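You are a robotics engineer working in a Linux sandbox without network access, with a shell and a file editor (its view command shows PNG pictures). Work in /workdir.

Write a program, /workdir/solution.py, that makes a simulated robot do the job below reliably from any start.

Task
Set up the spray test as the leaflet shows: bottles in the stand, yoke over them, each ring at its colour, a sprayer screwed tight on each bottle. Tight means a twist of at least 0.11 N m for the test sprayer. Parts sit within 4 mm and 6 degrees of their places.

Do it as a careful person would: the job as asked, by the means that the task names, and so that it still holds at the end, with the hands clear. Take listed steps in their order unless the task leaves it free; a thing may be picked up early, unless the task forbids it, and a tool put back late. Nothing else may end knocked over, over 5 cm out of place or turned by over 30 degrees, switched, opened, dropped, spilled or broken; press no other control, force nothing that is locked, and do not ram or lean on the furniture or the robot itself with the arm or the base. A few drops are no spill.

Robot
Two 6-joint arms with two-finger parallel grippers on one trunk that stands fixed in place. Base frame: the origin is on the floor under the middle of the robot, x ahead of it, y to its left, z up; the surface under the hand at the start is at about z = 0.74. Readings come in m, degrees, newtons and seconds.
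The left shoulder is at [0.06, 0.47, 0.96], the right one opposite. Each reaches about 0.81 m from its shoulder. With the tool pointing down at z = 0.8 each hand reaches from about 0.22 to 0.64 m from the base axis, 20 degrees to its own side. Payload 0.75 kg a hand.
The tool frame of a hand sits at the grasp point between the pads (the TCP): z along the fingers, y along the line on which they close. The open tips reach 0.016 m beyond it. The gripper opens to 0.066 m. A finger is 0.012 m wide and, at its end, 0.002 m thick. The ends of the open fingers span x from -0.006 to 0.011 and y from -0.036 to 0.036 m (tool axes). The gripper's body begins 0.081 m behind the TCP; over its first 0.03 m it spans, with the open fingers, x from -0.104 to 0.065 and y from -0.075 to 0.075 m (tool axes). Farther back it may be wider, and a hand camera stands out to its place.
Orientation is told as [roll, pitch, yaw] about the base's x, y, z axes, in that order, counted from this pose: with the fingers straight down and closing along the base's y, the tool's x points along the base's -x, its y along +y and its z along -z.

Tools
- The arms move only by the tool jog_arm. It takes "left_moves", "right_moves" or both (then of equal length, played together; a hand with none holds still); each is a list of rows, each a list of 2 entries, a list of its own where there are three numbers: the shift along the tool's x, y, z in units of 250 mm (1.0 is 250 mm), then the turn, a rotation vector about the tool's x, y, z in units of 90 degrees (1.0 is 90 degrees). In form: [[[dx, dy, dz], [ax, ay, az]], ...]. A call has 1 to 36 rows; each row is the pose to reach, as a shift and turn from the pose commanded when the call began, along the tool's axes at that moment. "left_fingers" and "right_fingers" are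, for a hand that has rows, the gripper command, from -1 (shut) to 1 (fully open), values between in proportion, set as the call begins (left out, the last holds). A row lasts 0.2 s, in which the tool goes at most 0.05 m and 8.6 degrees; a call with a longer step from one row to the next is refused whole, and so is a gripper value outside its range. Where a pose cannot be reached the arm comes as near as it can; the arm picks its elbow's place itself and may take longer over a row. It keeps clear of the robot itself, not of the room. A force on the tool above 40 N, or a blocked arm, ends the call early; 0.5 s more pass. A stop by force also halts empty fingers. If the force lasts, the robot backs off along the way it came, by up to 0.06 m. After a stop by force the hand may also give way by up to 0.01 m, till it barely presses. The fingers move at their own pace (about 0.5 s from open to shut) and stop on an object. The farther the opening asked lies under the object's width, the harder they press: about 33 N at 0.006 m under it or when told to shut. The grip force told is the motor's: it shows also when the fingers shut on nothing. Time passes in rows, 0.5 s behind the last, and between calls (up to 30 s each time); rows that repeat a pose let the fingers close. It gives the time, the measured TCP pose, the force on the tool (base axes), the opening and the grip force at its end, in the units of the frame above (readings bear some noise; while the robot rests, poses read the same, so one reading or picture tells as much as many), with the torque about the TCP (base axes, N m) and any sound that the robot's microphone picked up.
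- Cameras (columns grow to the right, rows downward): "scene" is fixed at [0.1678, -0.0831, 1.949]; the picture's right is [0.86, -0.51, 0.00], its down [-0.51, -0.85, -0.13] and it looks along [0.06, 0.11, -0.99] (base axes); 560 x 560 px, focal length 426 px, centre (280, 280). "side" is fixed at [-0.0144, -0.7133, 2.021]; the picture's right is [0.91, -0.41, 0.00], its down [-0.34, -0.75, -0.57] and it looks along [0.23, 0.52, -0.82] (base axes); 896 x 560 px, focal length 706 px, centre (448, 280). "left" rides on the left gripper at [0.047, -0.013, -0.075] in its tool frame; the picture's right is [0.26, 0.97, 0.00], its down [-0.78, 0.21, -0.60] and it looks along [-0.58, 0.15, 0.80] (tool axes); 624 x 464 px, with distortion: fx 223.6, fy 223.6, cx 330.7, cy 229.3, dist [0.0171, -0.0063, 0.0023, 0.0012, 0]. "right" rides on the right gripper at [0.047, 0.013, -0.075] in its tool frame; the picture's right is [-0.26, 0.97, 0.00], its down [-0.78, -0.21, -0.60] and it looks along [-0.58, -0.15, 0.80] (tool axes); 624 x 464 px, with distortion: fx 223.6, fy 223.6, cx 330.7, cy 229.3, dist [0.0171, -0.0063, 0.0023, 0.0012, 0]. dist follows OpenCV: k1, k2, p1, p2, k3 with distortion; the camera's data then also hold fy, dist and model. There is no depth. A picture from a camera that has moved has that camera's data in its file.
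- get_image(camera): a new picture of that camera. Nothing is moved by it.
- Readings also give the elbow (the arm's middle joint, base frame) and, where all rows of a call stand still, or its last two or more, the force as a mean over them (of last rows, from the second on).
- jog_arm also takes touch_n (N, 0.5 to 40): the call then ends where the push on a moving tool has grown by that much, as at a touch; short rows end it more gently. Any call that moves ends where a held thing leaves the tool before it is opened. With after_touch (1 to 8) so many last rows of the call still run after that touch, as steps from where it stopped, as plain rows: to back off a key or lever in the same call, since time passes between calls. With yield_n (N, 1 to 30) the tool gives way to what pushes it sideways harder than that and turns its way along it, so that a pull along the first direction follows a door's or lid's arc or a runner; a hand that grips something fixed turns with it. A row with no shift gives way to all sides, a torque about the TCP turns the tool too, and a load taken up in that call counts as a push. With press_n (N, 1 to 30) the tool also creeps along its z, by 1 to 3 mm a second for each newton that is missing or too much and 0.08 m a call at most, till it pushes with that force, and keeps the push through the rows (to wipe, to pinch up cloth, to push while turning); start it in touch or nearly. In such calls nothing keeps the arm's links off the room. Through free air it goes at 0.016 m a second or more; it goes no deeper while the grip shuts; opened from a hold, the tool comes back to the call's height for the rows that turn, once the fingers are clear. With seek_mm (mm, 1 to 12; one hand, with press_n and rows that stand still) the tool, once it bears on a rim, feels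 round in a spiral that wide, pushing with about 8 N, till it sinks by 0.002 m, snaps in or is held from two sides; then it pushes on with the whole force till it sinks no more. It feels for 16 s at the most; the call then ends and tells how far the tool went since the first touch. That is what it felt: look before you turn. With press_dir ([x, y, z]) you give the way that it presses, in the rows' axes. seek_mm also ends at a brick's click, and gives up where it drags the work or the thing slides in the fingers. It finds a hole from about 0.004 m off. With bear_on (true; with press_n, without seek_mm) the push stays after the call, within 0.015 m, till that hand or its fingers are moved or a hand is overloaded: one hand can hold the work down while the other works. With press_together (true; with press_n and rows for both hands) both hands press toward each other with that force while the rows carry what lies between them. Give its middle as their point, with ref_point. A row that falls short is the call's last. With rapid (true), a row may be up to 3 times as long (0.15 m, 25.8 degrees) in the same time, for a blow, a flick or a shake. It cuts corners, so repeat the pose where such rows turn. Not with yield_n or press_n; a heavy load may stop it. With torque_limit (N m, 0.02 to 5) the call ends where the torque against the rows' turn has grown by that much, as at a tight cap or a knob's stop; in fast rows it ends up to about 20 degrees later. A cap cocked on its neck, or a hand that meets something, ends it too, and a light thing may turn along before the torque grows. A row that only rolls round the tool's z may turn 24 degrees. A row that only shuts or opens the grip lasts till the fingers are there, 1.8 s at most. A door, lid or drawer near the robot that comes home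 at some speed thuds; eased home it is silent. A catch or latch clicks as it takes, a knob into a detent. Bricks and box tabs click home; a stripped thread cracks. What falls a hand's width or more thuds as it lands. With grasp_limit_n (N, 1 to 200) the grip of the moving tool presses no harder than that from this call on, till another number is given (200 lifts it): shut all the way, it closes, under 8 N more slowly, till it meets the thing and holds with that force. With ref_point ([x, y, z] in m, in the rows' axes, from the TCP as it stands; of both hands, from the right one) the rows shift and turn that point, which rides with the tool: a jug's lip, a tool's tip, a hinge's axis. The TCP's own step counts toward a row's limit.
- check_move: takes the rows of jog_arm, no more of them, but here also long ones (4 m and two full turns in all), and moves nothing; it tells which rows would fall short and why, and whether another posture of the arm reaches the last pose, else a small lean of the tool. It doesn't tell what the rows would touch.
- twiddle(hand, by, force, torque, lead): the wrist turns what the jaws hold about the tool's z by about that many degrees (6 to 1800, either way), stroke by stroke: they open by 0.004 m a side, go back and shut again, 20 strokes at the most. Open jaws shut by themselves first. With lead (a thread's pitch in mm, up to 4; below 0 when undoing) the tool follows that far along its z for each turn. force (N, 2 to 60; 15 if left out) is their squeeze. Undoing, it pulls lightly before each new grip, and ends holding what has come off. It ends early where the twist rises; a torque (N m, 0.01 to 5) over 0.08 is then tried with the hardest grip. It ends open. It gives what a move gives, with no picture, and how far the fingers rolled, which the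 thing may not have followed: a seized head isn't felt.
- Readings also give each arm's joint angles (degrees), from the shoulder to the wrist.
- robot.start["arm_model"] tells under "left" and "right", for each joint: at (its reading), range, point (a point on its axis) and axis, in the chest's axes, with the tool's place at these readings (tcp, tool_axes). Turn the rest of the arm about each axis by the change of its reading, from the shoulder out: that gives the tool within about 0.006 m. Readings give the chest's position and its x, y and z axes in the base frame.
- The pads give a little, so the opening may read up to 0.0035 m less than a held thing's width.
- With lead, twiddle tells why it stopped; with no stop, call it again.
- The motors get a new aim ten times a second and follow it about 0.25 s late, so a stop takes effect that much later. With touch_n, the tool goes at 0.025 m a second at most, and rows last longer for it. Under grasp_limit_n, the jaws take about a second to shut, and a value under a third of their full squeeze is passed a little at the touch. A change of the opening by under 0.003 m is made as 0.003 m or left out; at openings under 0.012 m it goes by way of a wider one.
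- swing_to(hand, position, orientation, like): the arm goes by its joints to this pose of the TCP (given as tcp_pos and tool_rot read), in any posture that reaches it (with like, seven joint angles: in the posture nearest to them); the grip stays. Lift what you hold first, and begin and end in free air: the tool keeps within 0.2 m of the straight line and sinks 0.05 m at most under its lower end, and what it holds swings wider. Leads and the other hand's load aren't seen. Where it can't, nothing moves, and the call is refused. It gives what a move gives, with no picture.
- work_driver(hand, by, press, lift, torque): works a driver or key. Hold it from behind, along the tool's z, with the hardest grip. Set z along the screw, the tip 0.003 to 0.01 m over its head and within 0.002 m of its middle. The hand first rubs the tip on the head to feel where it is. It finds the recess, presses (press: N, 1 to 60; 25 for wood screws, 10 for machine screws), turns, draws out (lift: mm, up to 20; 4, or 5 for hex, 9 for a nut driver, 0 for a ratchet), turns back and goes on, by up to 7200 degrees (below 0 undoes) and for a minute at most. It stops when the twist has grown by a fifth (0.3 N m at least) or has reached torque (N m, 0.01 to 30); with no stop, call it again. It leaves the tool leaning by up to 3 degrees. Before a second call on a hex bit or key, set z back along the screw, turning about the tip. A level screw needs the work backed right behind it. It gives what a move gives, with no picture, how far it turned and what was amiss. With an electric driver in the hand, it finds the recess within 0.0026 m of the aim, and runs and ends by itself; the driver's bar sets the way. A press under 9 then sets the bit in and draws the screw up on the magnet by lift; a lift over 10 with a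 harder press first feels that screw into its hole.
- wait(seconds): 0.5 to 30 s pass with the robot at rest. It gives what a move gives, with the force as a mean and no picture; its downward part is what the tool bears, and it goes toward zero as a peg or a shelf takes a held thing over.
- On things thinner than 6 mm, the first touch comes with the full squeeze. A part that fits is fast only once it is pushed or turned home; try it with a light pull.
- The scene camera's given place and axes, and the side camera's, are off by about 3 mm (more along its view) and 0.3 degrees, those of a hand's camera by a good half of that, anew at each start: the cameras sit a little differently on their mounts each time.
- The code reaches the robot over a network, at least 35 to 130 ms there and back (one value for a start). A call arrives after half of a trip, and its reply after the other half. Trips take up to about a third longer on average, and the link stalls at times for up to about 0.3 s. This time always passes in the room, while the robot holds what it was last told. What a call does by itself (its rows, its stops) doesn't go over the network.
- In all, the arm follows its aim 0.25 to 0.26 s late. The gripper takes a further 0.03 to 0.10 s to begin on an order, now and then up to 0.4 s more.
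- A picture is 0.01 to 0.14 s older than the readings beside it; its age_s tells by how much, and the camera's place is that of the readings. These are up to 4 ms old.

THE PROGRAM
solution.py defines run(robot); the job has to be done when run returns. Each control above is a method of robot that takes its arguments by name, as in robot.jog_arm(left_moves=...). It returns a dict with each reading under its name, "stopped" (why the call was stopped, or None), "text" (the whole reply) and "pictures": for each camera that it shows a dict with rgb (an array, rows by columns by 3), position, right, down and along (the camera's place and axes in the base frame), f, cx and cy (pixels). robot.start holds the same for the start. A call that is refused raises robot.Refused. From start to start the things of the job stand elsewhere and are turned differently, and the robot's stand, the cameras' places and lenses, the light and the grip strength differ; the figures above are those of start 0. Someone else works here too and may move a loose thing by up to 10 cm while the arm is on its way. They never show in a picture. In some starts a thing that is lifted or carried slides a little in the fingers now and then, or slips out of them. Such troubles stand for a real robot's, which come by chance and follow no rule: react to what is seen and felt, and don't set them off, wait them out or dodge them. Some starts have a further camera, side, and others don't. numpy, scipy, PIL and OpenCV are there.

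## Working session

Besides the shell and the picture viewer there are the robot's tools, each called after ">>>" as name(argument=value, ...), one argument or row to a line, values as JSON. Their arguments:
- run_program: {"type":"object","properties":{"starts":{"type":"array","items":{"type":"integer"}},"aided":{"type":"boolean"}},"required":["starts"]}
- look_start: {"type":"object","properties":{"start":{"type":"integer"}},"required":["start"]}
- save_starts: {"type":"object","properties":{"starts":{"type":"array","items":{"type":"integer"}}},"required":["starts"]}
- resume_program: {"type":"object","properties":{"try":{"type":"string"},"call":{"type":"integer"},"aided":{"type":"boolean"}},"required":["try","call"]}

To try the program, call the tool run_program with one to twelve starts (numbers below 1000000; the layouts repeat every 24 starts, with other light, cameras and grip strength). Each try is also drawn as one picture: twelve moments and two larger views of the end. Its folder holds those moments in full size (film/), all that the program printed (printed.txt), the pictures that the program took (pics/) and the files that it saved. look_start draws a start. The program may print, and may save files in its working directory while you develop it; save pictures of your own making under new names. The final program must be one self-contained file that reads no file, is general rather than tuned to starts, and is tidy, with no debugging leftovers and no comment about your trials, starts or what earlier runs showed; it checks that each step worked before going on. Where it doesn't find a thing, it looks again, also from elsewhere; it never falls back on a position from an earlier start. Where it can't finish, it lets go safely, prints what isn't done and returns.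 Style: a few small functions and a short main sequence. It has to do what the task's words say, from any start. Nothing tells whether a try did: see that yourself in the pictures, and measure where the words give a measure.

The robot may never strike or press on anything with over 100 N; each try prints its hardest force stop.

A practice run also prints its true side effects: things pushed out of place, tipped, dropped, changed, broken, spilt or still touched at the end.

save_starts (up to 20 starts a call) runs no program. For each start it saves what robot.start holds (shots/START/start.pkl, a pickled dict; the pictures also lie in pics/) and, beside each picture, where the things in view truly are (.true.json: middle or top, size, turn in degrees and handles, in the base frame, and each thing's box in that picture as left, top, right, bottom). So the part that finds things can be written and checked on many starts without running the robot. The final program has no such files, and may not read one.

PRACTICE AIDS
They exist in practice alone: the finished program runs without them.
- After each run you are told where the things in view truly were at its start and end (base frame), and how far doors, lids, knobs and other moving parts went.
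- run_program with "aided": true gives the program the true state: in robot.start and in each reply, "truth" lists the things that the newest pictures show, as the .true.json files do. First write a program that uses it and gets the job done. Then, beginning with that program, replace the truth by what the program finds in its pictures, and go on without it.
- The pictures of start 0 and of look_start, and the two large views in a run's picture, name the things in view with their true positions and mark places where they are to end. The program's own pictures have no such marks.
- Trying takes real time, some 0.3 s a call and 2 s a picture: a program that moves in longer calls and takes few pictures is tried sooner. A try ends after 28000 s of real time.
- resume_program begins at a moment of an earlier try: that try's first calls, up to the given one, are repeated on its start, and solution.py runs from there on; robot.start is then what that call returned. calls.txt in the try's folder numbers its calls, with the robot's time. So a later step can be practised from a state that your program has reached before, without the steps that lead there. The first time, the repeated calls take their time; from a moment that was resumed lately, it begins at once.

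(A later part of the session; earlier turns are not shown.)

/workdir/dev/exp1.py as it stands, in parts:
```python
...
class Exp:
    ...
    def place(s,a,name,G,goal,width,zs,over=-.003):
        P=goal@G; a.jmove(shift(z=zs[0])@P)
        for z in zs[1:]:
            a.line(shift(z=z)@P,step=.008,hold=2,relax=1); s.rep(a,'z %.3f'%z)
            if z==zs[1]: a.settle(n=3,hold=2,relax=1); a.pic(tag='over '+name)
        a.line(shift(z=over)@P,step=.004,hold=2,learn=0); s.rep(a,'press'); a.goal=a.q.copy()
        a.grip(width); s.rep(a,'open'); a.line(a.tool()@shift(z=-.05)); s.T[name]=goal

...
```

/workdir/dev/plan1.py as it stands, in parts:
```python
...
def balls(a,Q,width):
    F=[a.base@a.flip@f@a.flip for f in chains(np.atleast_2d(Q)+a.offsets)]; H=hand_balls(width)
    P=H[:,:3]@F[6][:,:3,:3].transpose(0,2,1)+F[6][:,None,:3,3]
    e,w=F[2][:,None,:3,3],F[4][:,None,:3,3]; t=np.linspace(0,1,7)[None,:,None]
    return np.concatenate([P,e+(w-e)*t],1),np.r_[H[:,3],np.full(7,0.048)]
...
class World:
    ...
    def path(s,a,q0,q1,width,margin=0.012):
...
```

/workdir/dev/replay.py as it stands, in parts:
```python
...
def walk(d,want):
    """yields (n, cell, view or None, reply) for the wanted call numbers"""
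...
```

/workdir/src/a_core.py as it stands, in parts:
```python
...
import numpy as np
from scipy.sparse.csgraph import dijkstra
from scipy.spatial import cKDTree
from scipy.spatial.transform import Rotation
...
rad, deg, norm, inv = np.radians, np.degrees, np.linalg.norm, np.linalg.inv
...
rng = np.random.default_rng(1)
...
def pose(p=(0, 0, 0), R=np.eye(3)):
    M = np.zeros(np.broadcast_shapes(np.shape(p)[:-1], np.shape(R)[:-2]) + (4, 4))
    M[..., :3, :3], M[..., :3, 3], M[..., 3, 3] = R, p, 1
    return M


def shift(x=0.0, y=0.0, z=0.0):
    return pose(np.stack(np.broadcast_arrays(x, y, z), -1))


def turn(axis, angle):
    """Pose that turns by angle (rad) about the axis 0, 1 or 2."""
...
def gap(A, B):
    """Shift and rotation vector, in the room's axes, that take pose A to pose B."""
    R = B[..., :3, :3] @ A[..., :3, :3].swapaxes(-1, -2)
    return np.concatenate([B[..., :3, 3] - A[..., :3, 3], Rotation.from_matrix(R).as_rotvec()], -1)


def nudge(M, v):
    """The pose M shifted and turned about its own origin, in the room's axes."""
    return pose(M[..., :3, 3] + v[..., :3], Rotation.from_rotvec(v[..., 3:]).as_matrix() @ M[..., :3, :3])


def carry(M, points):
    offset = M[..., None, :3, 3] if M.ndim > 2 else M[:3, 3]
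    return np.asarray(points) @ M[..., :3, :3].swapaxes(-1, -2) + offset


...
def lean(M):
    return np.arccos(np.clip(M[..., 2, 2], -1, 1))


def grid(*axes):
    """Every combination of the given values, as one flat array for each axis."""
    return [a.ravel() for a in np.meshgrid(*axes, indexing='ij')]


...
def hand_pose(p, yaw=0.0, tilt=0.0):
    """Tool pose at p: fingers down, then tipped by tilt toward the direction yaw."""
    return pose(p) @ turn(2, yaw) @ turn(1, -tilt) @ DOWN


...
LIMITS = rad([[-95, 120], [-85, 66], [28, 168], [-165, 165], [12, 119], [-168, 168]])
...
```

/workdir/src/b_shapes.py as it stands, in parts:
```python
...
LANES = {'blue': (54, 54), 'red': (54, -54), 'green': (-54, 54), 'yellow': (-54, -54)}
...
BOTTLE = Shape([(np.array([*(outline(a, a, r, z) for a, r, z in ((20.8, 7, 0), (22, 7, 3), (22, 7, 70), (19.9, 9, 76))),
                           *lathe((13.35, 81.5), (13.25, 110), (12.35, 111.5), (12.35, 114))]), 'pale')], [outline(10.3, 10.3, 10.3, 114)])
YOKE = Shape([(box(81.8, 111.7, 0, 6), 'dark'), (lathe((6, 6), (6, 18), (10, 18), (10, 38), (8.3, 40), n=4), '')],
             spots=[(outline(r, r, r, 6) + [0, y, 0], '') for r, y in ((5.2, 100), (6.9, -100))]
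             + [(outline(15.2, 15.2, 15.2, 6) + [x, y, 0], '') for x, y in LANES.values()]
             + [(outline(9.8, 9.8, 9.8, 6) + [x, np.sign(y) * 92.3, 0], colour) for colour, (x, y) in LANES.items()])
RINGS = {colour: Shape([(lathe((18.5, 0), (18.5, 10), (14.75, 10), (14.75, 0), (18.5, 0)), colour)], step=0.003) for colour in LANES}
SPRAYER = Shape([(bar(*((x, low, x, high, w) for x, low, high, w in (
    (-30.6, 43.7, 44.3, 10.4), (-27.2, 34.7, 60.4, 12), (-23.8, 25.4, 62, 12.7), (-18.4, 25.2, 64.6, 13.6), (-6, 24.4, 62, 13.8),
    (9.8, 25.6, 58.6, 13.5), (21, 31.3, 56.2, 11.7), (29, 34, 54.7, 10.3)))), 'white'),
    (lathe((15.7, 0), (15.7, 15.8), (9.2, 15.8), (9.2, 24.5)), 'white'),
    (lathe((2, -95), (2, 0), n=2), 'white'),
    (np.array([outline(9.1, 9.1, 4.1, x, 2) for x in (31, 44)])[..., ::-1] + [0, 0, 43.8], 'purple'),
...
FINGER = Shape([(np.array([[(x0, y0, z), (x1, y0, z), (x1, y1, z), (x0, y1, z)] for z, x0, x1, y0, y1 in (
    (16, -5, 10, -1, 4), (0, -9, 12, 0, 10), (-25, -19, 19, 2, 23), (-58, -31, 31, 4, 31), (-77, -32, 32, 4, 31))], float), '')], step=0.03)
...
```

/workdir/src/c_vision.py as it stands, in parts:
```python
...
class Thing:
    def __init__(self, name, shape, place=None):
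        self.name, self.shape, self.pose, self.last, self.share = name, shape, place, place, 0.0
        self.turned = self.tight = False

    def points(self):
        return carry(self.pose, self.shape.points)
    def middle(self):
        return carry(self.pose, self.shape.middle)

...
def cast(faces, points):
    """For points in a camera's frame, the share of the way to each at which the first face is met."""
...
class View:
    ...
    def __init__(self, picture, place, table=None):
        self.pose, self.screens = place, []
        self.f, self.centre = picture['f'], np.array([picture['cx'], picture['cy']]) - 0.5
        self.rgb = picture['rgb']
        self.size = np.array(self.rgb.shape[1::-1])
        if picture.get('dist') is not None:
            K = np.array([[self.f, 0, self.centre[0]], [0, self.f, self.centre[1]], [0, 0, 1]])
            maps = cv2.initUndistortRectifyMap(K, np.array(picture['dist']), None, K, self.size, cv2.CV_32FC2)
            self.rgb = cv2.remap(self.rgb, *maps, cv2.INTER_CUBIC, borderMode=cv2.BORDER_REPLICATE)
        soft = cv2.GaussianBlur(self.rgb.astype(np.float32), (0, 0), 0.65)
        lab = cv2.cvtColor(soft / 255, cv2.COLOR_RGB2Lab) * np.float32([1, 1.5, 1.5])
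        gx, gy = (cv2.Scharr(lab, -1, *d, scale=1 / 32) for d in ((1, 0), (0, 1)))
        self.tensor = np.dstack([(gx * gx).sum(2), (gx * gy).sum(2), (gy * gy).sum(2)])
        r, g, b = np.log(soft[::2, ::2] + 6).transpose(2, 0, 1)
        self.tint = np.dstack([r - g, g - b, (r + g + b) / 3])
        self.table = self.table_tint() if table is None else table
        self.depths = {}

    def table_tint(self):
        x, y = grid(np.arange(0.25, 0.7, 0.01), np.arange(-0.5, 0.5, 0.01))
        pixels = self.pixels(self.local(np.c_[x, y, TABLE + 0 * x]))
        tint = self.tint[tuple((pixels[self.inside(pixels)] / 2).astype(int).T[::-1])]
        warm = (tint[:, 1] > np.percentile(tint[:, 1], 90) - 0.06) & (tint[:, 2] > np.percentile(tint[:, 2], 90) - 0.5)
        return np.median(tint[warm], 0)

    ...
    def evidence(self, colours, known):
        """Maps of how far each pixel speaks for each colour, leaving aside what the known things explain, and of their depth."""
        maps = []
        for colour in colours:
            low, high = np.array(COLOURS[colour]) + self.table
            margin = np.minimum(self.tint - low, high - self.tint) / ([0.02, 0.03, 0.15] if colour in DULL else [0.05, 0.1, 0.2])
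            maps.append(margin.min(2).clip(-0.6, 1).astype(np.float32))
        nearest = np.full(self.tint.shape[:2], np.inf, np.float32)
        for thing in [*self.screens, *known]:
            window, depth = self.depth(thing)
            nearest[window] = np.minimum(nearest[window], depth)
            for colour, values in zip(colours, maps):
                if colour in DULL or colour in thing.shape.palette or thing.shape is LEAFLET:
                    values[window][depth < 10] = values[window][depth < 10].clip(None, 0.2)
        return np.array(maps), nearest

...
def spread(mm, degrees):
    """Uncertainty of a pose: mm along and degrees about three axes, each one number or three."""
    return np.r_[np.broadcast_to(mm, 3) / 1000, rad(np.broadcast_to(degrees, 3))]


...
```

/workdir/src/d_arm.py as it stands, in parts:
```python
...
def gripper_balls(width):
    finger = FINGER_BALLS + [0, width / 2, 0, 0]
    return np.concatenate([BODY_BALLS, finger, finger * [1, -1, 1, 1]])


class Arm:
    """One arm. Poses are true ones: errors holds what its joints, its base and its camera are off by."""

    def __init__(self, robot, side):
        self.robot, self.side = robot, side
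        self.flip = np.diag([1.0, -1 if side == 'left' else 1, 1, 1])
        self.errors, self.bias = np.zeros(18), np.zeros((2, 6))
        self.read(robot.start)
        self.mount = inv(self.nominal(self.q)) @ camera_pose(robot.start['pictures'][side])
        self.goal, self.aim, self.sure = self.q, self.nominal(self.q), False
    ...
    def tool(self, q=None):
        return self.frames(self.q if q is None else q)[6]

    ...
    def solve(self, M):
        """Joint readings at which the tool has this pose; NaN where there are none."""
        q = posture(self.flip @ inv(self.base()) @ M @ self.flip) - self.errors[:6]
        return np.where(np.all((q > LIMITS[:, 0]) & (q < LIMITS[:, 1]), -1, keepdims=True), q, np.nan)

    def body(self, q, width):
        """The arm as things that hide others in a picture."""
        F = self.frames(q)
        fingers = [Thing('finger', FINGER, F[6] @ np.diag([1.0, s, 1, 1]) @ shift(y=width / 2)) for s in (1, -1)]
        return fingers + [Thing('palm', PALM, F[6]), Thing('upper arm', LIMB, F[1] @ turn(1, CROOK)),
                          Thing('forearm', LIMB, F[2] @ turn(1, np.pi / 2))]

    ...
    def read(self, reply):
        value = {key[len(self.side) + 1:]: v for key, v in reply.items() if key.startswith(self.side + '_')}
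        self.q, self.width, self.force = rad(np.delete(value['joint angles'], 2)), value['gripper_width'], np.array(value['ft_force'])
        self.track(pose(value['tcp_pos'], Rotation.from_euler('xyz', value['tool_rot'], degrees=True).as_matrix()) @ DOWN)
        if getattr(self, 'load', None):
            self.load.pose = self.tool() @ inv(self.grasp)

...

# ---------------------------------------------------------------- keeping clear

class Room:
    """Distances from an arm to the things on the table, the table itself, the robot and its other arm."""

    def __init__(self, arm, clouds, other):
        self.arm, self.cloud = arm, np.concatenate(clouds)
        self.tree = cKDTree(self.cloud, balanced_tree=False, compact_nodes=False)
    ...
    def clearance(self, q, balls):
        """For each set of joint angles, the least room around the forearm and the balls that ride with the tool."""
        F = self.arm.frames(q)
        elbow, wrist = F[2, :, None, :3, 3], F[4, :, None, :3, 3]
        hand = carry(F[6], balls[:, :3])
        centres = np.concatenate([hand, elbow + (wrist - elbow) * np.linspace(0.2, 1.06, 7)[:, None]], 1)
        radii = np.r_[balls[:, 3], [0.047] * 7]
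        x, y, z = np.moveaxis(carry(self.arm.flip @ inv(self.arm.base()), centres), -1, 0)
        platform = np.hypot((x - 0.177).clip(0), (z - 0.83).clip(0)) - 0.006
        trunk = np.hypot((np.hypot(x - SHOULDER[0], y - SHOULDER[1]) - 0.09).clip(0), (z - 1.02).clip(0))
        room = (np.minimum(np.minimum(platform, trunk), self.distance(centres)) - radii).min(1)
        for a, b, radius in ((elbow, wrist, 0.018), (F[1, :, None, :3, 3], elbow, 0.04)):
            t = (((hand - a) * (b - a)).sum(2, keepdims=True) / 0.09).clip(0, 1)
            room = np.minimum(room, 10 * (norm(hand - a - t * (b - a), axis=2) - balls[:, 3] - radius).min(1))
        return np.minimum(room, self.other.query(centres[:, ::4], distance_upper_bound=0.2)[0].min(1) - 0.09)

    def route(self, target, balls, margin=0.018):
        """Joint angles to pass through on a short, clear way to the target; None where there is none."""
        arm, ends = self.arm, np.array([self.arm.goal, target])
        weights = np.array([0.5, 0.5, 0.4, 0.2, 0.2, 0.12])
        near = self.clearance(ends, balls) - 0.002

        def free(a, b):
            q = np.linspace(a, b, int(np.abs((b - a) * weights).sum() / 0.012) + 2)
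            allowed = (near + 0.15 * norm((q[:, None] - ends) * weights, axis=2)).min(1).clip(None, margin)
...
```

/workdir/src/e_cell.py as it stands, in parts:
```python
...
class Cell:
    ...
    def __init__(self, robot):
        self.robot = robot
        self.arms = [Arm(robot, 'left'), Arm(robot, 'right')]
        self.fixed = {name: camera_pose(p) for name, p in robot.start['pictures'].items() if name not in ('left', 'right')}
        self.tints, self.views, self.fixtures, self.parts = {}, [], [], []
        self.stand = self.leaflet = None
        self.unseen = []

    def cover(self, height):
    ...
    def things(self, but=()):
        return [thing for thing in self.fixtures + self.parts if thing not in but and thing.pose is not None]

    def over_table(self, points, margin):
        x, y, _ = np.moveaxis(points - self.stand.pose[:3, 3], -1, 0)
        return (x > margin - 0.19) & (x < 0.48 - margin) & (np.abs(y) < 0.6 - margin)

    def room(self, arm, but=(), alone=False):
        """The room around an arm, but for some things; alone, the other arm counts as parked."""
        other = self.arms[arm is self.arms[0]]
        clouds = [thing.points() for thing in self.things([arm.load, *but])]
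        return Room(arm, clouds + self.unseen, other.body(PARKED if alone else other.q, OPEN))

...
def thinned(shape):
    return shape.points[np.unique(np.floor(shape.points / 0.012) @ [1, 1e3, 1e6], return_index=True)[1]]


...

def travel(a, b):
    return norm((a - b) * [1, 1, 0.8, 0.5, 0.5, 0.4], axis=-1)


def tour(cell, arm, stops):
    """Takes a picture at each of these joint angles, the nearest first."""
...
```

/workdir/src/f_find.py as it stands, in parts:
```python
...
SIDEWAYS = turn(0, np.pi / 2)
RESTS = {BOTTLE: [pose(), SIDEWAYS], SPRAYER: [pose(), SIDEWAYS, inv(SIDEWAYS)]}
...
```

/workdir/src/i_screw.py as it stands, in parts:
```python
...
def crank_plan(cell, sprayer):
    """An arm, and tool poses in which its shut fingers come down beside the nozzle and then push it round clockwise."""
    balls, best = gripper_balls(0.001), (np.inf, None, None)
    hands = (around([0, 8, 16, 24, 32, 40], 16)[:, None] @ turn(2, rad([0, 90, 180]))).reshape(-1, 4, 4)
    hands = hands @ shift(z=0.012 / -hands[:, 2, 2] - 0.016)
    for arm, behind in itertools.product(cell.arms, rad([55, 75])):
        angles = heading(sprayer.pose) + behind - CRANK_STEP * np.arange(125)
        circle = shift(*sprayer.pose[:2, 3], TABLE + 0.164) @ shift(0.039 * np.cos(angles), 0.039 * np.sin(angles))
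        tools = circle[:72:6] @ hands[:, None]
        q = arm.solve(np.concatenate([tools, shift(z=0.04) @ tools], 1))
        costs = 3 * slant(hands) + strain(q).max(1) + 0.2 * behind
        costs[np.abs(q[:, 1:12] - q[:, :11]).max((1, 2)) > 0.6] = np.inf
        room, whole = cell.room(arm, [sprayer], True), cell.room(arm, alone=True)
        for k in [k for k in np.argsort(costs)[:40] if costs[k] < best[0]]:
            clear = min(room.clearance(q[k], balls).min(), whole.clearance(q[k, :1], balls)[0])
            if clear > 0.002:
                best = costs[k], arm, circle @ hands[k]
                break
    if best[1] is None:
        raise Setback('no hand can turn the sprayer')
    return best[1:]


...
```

```bash
cd /workdir; cat > src/g_plan.py <<'EOF'
from f_find import *


# ---------------------------------------------------------------- ways to hold the parts, and their places

def around(tilts, n=24):
    """Tool poses at the origin that close across the z axis, from all sides and tilted by these degrees from it."""
    yaw, tilt = grid(np.arange(n) * 2 * np.pi / n, rad(tilts))
    return hand_pose((0, 0, 0), yaw, tilt)


def both(*angles):
    return np.r_[angles, np.negative(angles)]


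class Grip:
    """Tool poses, in a shape's frame, that hold it where it is width wide; those that would brush it are left out."""

    def __init__(self, shape, grasps, width, opening, cost=0.0, brush=0.0):
        self.shape, self.width, self.opening, self.cost, self.balls = shape, width, opening, cost, gripper_balls(opening)
        grasps = grasps.reshape(-1, 4, 4)
        centres = carry(grasps[:, None] @ shift(z=-np.array([0, 0.008, 0.02])), self.balls[:, :3])
        room = cKDTree(shape.points).query(centres, distance_upper_bound=0.03)[0] - self.balls[:, 3]
        self.grasps = grasps[room.min((1, 2)) > -brush]

    def blindness(self, arm, grasp):
        """Cost of a grasp in which the hand's camera sees little of a sprayer's collar and tube."""
        M = inv(grasp @ arm.mount)
        fingers = [carry(inv(arm.mount) @ finger, FINGER.faces)[:, ::int(finger[1, 1])] for finger in finger_poses(self.width)]
        points = carry(M, SPRAYER.points[SPRAYER.points[:, 2] < 0.012][::4])
        seen = (cast(np.concatenate([carry(M, SPRAYER.faces), *fingers]), points) > 0.97) & (np.abs(points[:, 1]) < points[:, 2])
        return 12 * np.clip(1 - seen.mean() / 0.2, 0, 1) ** 2


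def ring_grasps():
    M = around([0, *both(10, 20, 30), 38])
    return shift(z=0.0025 - 0.004 * M[:, 2, 2] + 0.0065 * np.abs(M[:, 2, 0])) @ M @ shift(-0.0025, 0, -0.011)


ABOUT_Z = SIDEWAYS @ around(np.arange(0, 360, 15), 2)
GRIPS = {BOTTLE: [Grip(BOTTLE, shift(z=0.1) @ around([0, *both(15, 30, 45, 60, 75, 90), 105]), 0.0265, 0.046),
                  Grip(BOTTLE, shift(z=0.052) @ around(both(30, 45, 60, 75, 90, 110), 4), 0.044, 0.06, 1.5)],
         YOKE: [Grip(YOKE, shift(z=0.033) @ around([0, *both(15, 30), 40, 50]), 0.02, 0.04)],
         SPRAYER: [Grip(SPRAYER, shift(-0.004, 0, 0.048) @ around(np.arange(-120, 121, 15), 2), 0.027, 0.048),
                   Grip(SPRAYER, shift(z=0.005) @ around(both(60, 70, 80, 90, 100, 115, 130)) @ shift(z=-0.008), 0.0315, 0.04, 0.4, 0.002),
                   Grip(SPRAYER, shift(0.038, 0, 0.044) @ ABOUT_Z @ shift(z=-0.007), 0.018, 0.03, 0.8),
                   Grip(SPRAYER, shift(-0.023, 0, 0.044) @ ABOUT_Z @ shift(z=-0.007), 0.037, 0.047, 1.0, 0.001),
                   Grip(SPRAYER, shift(z=[-0.016, -0.04, -0.065, -0.087])[:, None] @ around(both(30, 50, 70, 90, 110, 130, 150), 12)
                        @ shift(z=-0.011), 0.0045, 0.02, 1.5)]}
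GRIPS.update({shape: [Grip(shape, ring_grasps(), 0.037, 0.054)] for shape in RINGS.values()})


class Place:
    """Poses, any of which will do for a part. On its way down it is lined up at each of the heights above them but the last,
    where it is let go; below the height caught it cannot miss its place any more."""

    def __init__(self, poses, heights=(0.025, 0.002), caught=0.012, exact=False):
        self.poses, self.heights, self.caught, self.exact = poses.reshape(-1, 4, 4), heights, caught, exact

    def holds(self, part):
        if part.pose is None:
            return False
        miss = gap(self.poses, part.pose)
        turned = lean(part.pose) if len(self.poses) > 4 else norm(miss[:, 3:], axis=1).min()
        return norm(miss[0, :2]) < 0.0035 and -0.007 < miss[0, 2] < 0.003 and turned < rad(5.5)


def seat(cell, shape, lane=None):
    """Where a part of this shape belongs."""
    M = cell.stand.pose @ shift(*np.divide(LANES.get(lane, (0, 0)), 1000))
    z, turns, *way = {BOTTLE: (0.01, 4, (0.032, 0.001), 0.014), YOKE: (0.0933, 1, (0.039, 0.001), 0.007),
                      SPRAYER: (0.116, 48, (0.113, 0.016, 0.0), 0.005)}.get(shape, (0.0993, 24, (0.032, 0.002), 0.015))
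    return Place(M @ shift(z=z) @ turn(2, np.arange(turns) * 2 * np.pi / turns), *way, True)


def free_spots(cell, part, n=4000):
    """Poses in which the part would lie on the bare table some way from where it is, and a cost for how hemmed in it would be."""
    rests = [shift(z=0.017) @ M for M in RESTS[SPRAYER][1:]] if part.shape is SPRAYER else [pose()]
    x, y, yaw = rng.uniform((-0.18, -0.52, -np.pi), (0.17, 0.52, np.pi), (n, 3)).T
    M = cell.stand.pose @ shift(x, y) @ turn(2, yaw) @ np.array(rests)[rng.integers(len(rests), size=n)]
    M = np.concatenate([part.spots, M[norm(carry(M, [part.shape.middle])[:, 0] - part.middle(), axis=1) > 0.04]])
    points = carry(M, thinned(part.shape))
    taken = np.ones((500, 750), np.uint8)
    taken[tuple((np.concatenate([thing.points()[:, :2] for thing in cell.things([part])]) * 500 + [0, 375]).clip(0, [499, 749]).astype(int).T)] = 0
    u, v = np.moveaxis((points[..., :2] * 500 + [0, 375]).clip(0, [499, 749]).astype(int), 2, 0)
    room = cv2.distanceTransform(taken, cv2.DIST_L2, 5)[u, v].min(1) / 500
    keep = (room > 0.014) & cell.over_table(points, 0.012).all(1)
    return M[keep], 0.02 / room[keep].clip(None, 0.08)


def lies_over(upper, points):
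    """Whether some of a thing is right above the highest of these points."""
    above = upper.points()
    distance, k = cKDTree(points[:, :2]).query(above[:, :2], 10, distance_upper_bound=0.003)
    tops = np.r_[points[:, 2], -np.inf][k].max(1)
    return np.sum((distance[:, 0] < 0.002) & (above[:, 2] > tops + 0.002)) > 3


# ---------------------------------------------------------------- planning a move

BACK = shift(z=-np.array([0.012, 0.026, 0.045]))
HARD = 14.0  # cost of a move that is better made possible by another one first


def strain(q):
    """Cost of a posture: near the joints' limits or with the forearm rolled far; infinite where there is none."""
    near = (1 - np.minimum(q - LIMITS[:, 0], LIMITS[:, 1] - q) / rad([10, 10, 18, 20, 18, 20])).clip(0)
    return np.nan_to_num((0.6 * near + 2.5 * near ** 6).sum(-1) + 0.15 * np.abs(q[..., 3]) + 0.05 * np.abs(q[..., 5]), nan=np.inf)


def posture_costs(arm, tools):
    return 0.35 * (np.pi - lean(tools)) + strain(arm.solve(tools))


def passage_costs(room, grip, tools, rise, least=0.0003):
    """What it costs to have the open hand in each of these poses, to come there and to rise from there."""
    ways = np.concatenate([tools[:, None], shift(z=[0.004, 0.3 * rise, rise]) @ tools[:, None], tools[:, None] @ BACK], 1)
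    q = room.arm.solve(ways)
    costs, narrowest = 0.35 * (np.pi - lean(tools)) + strain(q).max(1), np.full(len(tools), 0.02)
    for k in range(q.shape[1]):
        left = np.flatnonzero(costs < np.inf)
        clear = room.clearance(q[left, k], grip.balls)
        costs[left[clear < least]] = np.inf
        narrowest[left] = np.minimum(narrowest[left], clear if k else 1)
    return costs + 0.006 / (narrowest.clip(0) + 0.002)


def lift_height(room, part):
    """How far a part is best lifted straight up before it goes anywhere else."""
    heights = np.arange(0.02, 0.125, 0.01)
    free = room.distance(part.points() + heights[:, None, None] * Z).min(1)
    passable = np.minimum.accumulate(free) > min(free[0], 0.004) - 0.003
    return heights[np.where(passable, free.clip(0, 0.012) - 0.03 * heights, -1).argmax()]


class Move:
    """A way to take a part to a place with one arm."""

    def __init__(self, cost=np.inf, part=None, arm=None, grip=None, grasp=None, place=None):
        self.cost, self.part, self.arm, self.grip, self.grasp, self.place = cost, part, arm, grip, grasp, place


def cheapest(moves):
    return min(moves, key=lambda move: move.cost, default=Move())


class Planner:
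    """Finds moves for one part among the other things as they stand, and any that are yet to come."""

    def __init__(self, cell, part, coming=()):
        self.cell, self.part = cell, part
        self.rooms = {arm: cell.room(arm, [part], True, coming) for arm in cell.arms}
        self.picks = [(arm, arm.hold, arm.grasp[None], np.zeros(1)) for arm in cell.arms if arm.load is part]
        self.least = -0.001 if self.picks else 0.0015
        if not self.picks:
            lift = lift_height(self.rooms[cell.arms[0]], part)
            covered = any(lies_over(other, part.points()) for other in cell.things([part, *cell.fixtures]))
            for (arm, room), grip in itertools.product(self.rooms.items(), GRIPS[part.shape]):
                tools = part.pose @ grip.grasps
                costs = grip.cost + passage_costs(room, grip, tools, lift) + cell.wariness(tools) + HARD * covered
                best = np.argsort(costs + rng.random(len(costs)))[:min(np.isfinite(costs).sum(), 60)]
                self.picks += [(arm, grip, grip.grasps[best], costs[best])] * bool(len(best))

    def pairs(self, arm, grip, grasps, place, base, most=150):
        """Costs, added to base, of putting the part down with each grasp (rows) in each of the place's poses (columns)."""
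        tools = shift(z=place.heights[-1]) @ place.poses @ grasps[:, None]
        rough = base + posture_costs(arm, tools) + 0.5 * rng.random(tools.shape[:2])
        order = np.argsort(rough.ravel())[:min(np.isfinite(rough).sum(), 6 * most)]
        costs = np.full(rough.shape, np.inf)
        for batch in np.array_split(order, len(order) // most + 1):
            if len(batch) and np.isfinite(costs).sum() < most // 4:
                chosen = tools.reshape(-1, 4, 4)[batch]
                costs.flat[batch] = passage_costs(self.rooms[arm], grip, chosen, place.heights[0], self.least) + self.cell.wariness(chosen)
        for k in np.flatnonzero(np.isfinite(costs).any(1) & (place.exact and grip.shape is SPRAYER)):
            costs[k] += grip.blindness(arm, grasps[k])
        return costs + base

    def direct(self, place, extra=0.0):
        """The cheapest move to a place; extra is a cost for each of its poses."""
        moves = []
        for arm, grip, grasps, costs in self.picks:
            way = travel(arm.solve(self.part.pose @ grasps)[:, None], arm.solve(place.poses @ grasps[:, None]))
            total = self.pairs(arm, grip, grasps, place, costs[:, None] + 0.12 * np.nan_to_num(way, nan=5) + extra)
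            i, j = np.unravel_index(total.argmin(), total.shape)
            moves.append(Move(total[i, j], self.part, arm, grip, grasps[i], Place(place.poses[j], place.heights, place.caught, place.exact)))
        return cheapest(moves)

    def exits(self, place, spots):
        """Grasps in which the part could be taken from such spots to its place, with their costs there."""
        for arm, grip in itertools.product(self.rooms, GRIPS[self.part.shape][:4]):
            grasps = grip.grasps[(lean(spots[:20, None] @ grip.grasps) > 2.2).any(0)]
            costs = self.pairs(arm, grip, grasps, place, grip.cost, 300).min(1) if len(grasps) else np.zeros(0)
            best = np.argsort(costs)[:min(np.isfinite(costs).sum(), 30)]
            if len(best):
                yield arm, grip, grasps[best], costs[best]

    def relay(self, place):
        """The cheapest move to a free spot, if possible one from which the part can go on to its place."""
        spots, hemmed = free_spots(self.cell, self.part)
        if not (self.picks and len(spots)):
            return Move()

        def estimates(options):
            return [costs[:30, None] + posture_costs(arm, spots @ grasps[:30, None]) for arm, _, grasps, costs in options]

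        exits, aimless = list(self.exits(place, spots)), HARD + 4 * norm(spots[:, :3, 3] - place.poses[0, :3, 3], axis=1)
        ahead = estimates(exits)
        rough = np.concatenate(estimates(self.picks)).min(0) + np.concatenate([aimless[None], *ahead]).min(0) + 2 * hemmed
        keep = np.argsort(rough + rng.random(len(rough)))[:140]
        spots, onward = spots[keep], aimless[keep]
        for (arm, grip, grasps, costs), estimate in zip(exits, ahead):
            for k in np.argsort(estimate[:, keep], 0)[:5:2]:
                onward = np.minimum(onward, costs[k] + passage_costs(self.rooms[arm], grip, spots @ grasps[k], 0.03, 0.001))
        move = self.direct(Place(spots), onward + hemmed[keep] + 1)
        self.part.spots = move.place.poses
        return move
EOF
python - <<'EOF'
def sub(path,old,new,count=1):
    s=open(path).read(); assert old in s,(path,old); open(path,'w').write(s.replace(old,new,count))
sub('src/c_vision.py',"        self.turned = self.tight = False\n","        self.turned = self.tight = False\n        self.spots, self.shunts = np.zeros((0, 4, 4)), 0\n")
sub('src/c_vision.py',"        self.table = self.table_tint()","        self.glare = soft[::2, ::2].min(2) > 238\n        self.table = self.table_tint()")
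sub('src/c_vision.py',"            maps.append(margin.min(2).clip(-0.6, 1).astype(np.float32))",
 "            maps.append(np.where(self.glare & (colour in ('pale', 'white')), 0.6, margin.min(2).clip(-0.6, 1)).astype(np.float32))")
sub('src/d_arm.py',"class Arm:\n",'''def finger_poses(width):
    return [np.diag([1.0, side, 1, 1]) @ shift(y=width / 2) for side in (1, -1)]


class Arm:
''')
sub('src/d_arm.py',"F[6] @ np.diag([1.0, s, 1, 1]) @ shift(y=width / 2)) for s in (1, -1)]","F[6] @ M) for M in finger_poses(width)]")
sub('src/d_arm.py',"(z - 0.83).clip(0)) - 0.006","(z - 0.83).clip(0)) - 0.015")
s=open('src/d_arm.py').read()
a=s.index("    def route(")
s=s[:a]+'''    def route(self, target, balls):
        """Joint angles to pass through on a short, clear way to the target; None where there is none.
        Ways are grown from both ends till they meet, and may be the narrower the longer that takes."""
        arm, ends = self.arm, np.array([self.arm.goal, target])
        near, margin = self.clearance(ends, balls) - 0.002, 0.018

        def free(a, b):
            q = np.linspace(a, b, int(travel(a, b) / 0.016) + 2)[::-1]
            allowed = (near + 0.08 * travel(q[:, None], ends)).min(1).clip(None, margin)
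            return all(np.all(self.clearance(q[part], balls) > allowed[part]) for part in (np.s_[::6], np.s_[:]))

        def shortened(way):
            k = next(k for k in range(len(way) - 1, 0, -1) if k == 1 or free(way[0], way[k]))
            return [way[0], *(shortened(way[k:]) if k < len(way) - 1 else way[-1:])]

        if free(*ends):
            return [target]
        trees, found = [[[q]] for q in ends], []
        for k in range(1500):
            margin, own, far = max(0.018 - 2e-5 * k, 0.005), trees[k % 2], trees[1 - k % 2]
            way = max((own[i] for i in rng.integers(len(own), size=2)), key=lambda way: arm.tool(way[-1])[2, 3])
            if rng.random() < 0.65:
                q = arm.solve(nudge(arm.tool(way[-1]), rng.normal(size=6) * spread(35, rng.choice([0, 8])) + [0, 0, 0.03, 0, 0, 0]))
            else:
                q = np.clip(way[-1] + (ends[1 - k % 2] - way[-1]) * rng.random(6) + rng.normal([0, -0.2, 0, 0, 0, 0], 0.15), *LIMITS.T)
            if not np.isnan(q[0]) and free(way[-1], q):
                own.append([*way, q])
                rest = min(far, key=lambda rest: travel(rest[-1], q))
                if free(q, rest[-1]):
                    found.append(np.array(shortened([*way, q, *rest[::-1]][::1 - 2 * (k % 2)])))
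            if len(found) > 5 or (found and k > 150):
                return min(found, key=lambda way: np.sum(travel(way[1:], way[:-1]) + 0.1))[1:]
'''
s=s.replace('''# ---------------------------------------------------------------- keeping clear
''','''# ---------------------------------------------------------------- keeping clear

def travel(a, b):
    """About how far the arm's parts sweep between two sets of joint angles, in units of half a metre."""
    return norm((a - b) * [1, 1, 0.8, 0.45, 0.45, 0.3], axis=-1)

''')
open('src/d_arm.py','w').write(s)
sub('src/e_cell.py','''def travel(a, b):
    return norm((a - b) * [1, 1, 0.8, 0.5, 0.5, 0.4], axis=-1)


''','')
sub('src/e_cell.py','''    def room(self, arm, but=(), alone=False):
        """The room around an arm, but for some things; alone, the other arm counts as parked."""''','''    def wariness(self, tools):
        """A cost for each tool pose that is near those in which something went wrong."""
        near = np.abs(tools[:, None] - self.mishaps)[..., :3, :] < [0.3, 0.3, 0.3, 0.012]
        return 2.0 * near.all((2, 3)).sum(1)

    def room(self, arm, but=(), alone=False, coming=()):
        """The room around an arm, but for some things and with those to come; alone, the other arm counts as parked."""''')
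sub('src/e_cell.py',"for thing in self.things([arm.load, *but])]","for thing in [*self.things([arm.load, *but]), *coming]]")
sub('src/e_cell.py',"        self.unseen = []\n","        self.unseen, self.mishaps = [], np.zeros((0, 4, 4))\n")
sub('src/a_core.py',"from scipy.sparse.csgraph import dijkstra\n","")
sub('src/i_screw.py',"3 * slant(hands)","(np.pi - lean(hands))")
EOF
cat > tmp/c3.py <<'EOF'
import sys; sys.path[:0]=['/workdir/src','/workdir/dev']
import time; t=time.time()
from replay import *
print(time.time()-t,[[len(g.grasps) for g in G] for G in GRIPS.values()])
for n,cell,v,rep in walk('runs/026_start7',[284]): pass
arm=cell.arms[1]
for k,g in enumerate(GRIPS[SPRAYER][:4]):
    print(k,' '.join('(%.0f,%.0f,%.0f)%.1f'%(*carry(G,[.047,0,-.075])*1000,g.blindness(arm,G)) for G in g.grasps[::1 if k!=1 else 12]))
EOF
python tmp/c3.py
```

```text
0.620081901550293 [[336, 48], [168], [34, 251, 26, 24, 523], [192], [192], [192], [192]]
0 (84,0,51)0.8 (81,0,74)0.0 (71,0,95)3.2 (56,0,113)6.5 (37,0,126)9.0 (16,0,134)12.0 (-7,0,136)12.0 (-30,0,133)12.0 (-51,0,123)8.2 (-69,0,108)0.0 (-82,0,89)0.0 (-90,0,68)0.0 (-92,0,45)0.0 (-89,0,22)0.0 (-79,0,1)0.0 (-64,0,-17)0.0 (-45,0,-30)0.0 (-92,0,51)0.0 (-89,0,74)0.0 (-79,0,95)0.0 (-64,0,113)0.0 (-45,0,126)9.0 (-24,0,134)12.0 (-1,-0,136)12.0 (22,-0,133)9.0 (43,-0,123)7.3 (61,-0,108)5.1 (74,-0,89)3.2 (82,-0,68)4.4 (84,-0,45)4.4 (81,-0,22)2.7 (71,-0,1)0.2 (56,-0,-17)0.0 (37,-0,-30)0.0
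1 (-95,0,6)0.0 (95,0,13)0.0 (80,21,52)0.0 (72,41,52)0.0 (-47,-81,-11)0.0 (-14,-53,-73)0.0 (0,95,13)0.0 (-24,42,87)0.0 (-64,64,37)0.0 (-81,47,-12)0.0 (-87,23,37)0.0 (-74,0,66)0.0 (-47,-13,87)0.0 (29,17,-84)0.0 (-59,-59,52)0.0 (19,71,-56)0.0 (0,74,-56)0.0 (-19,71,-56)0.0 (47,-81,-12)0.0 (-72,42,-42)0.0 (-80,21,-42)0.0
2 (62,91,44)12.0 (85,82,44)12.0 (105,67,44)12.0 (120,48,44)11.0 (129,25,44)11.0 (133,0,44)0.0 (129,-24,44)0.0 (120,-47,44)0.0 (105,-67,44)0.0 (86,-82,44)0.0 (63,-91,44)0.0 (38,-95,44)0.0 (14,-91,44)0.0 (85,-82,44)11.0 (105,-67,44)11.0 (120,-48,44)7.3 (129,-25,44)0.5 (133,-0,44)0.0 (129,24,44)0.0 (120,47,44)0.0 (105,67,44)0.0 (86,82,44)0.0 (63,91,44)0.0 (38,95,44)0.0 (14,91,44)0.0 (-9,82,44)0.0
3 (-70,-82,44)3.8 (-90,-67,44)5.8 (-105,-48,44)11.0 (-114,-25,44)12.0 (-118,-0,44)1.8 (-114,24,44)0.0 (-105,47,44)0.0 (-90,67,44)0.0 (-71,82,44)0.0 (-48,91,44)0.0 (-23,95,44)0.0 (24,-82,44)0.0 (-70,82,44)12.0 (-90,67,44)12.0 (-105,48,44)10.0 (-114,25,44)3.2 (-118,0,44)0.0 (-114,-24,44)0.0 (-105,-47,44)0.0 (-90,-67,44)0.0 (-71,-82,44)0.0 (-48,-91,44)0.0 (-23,-95,44)0.0 (1,-91,44)0.0
```

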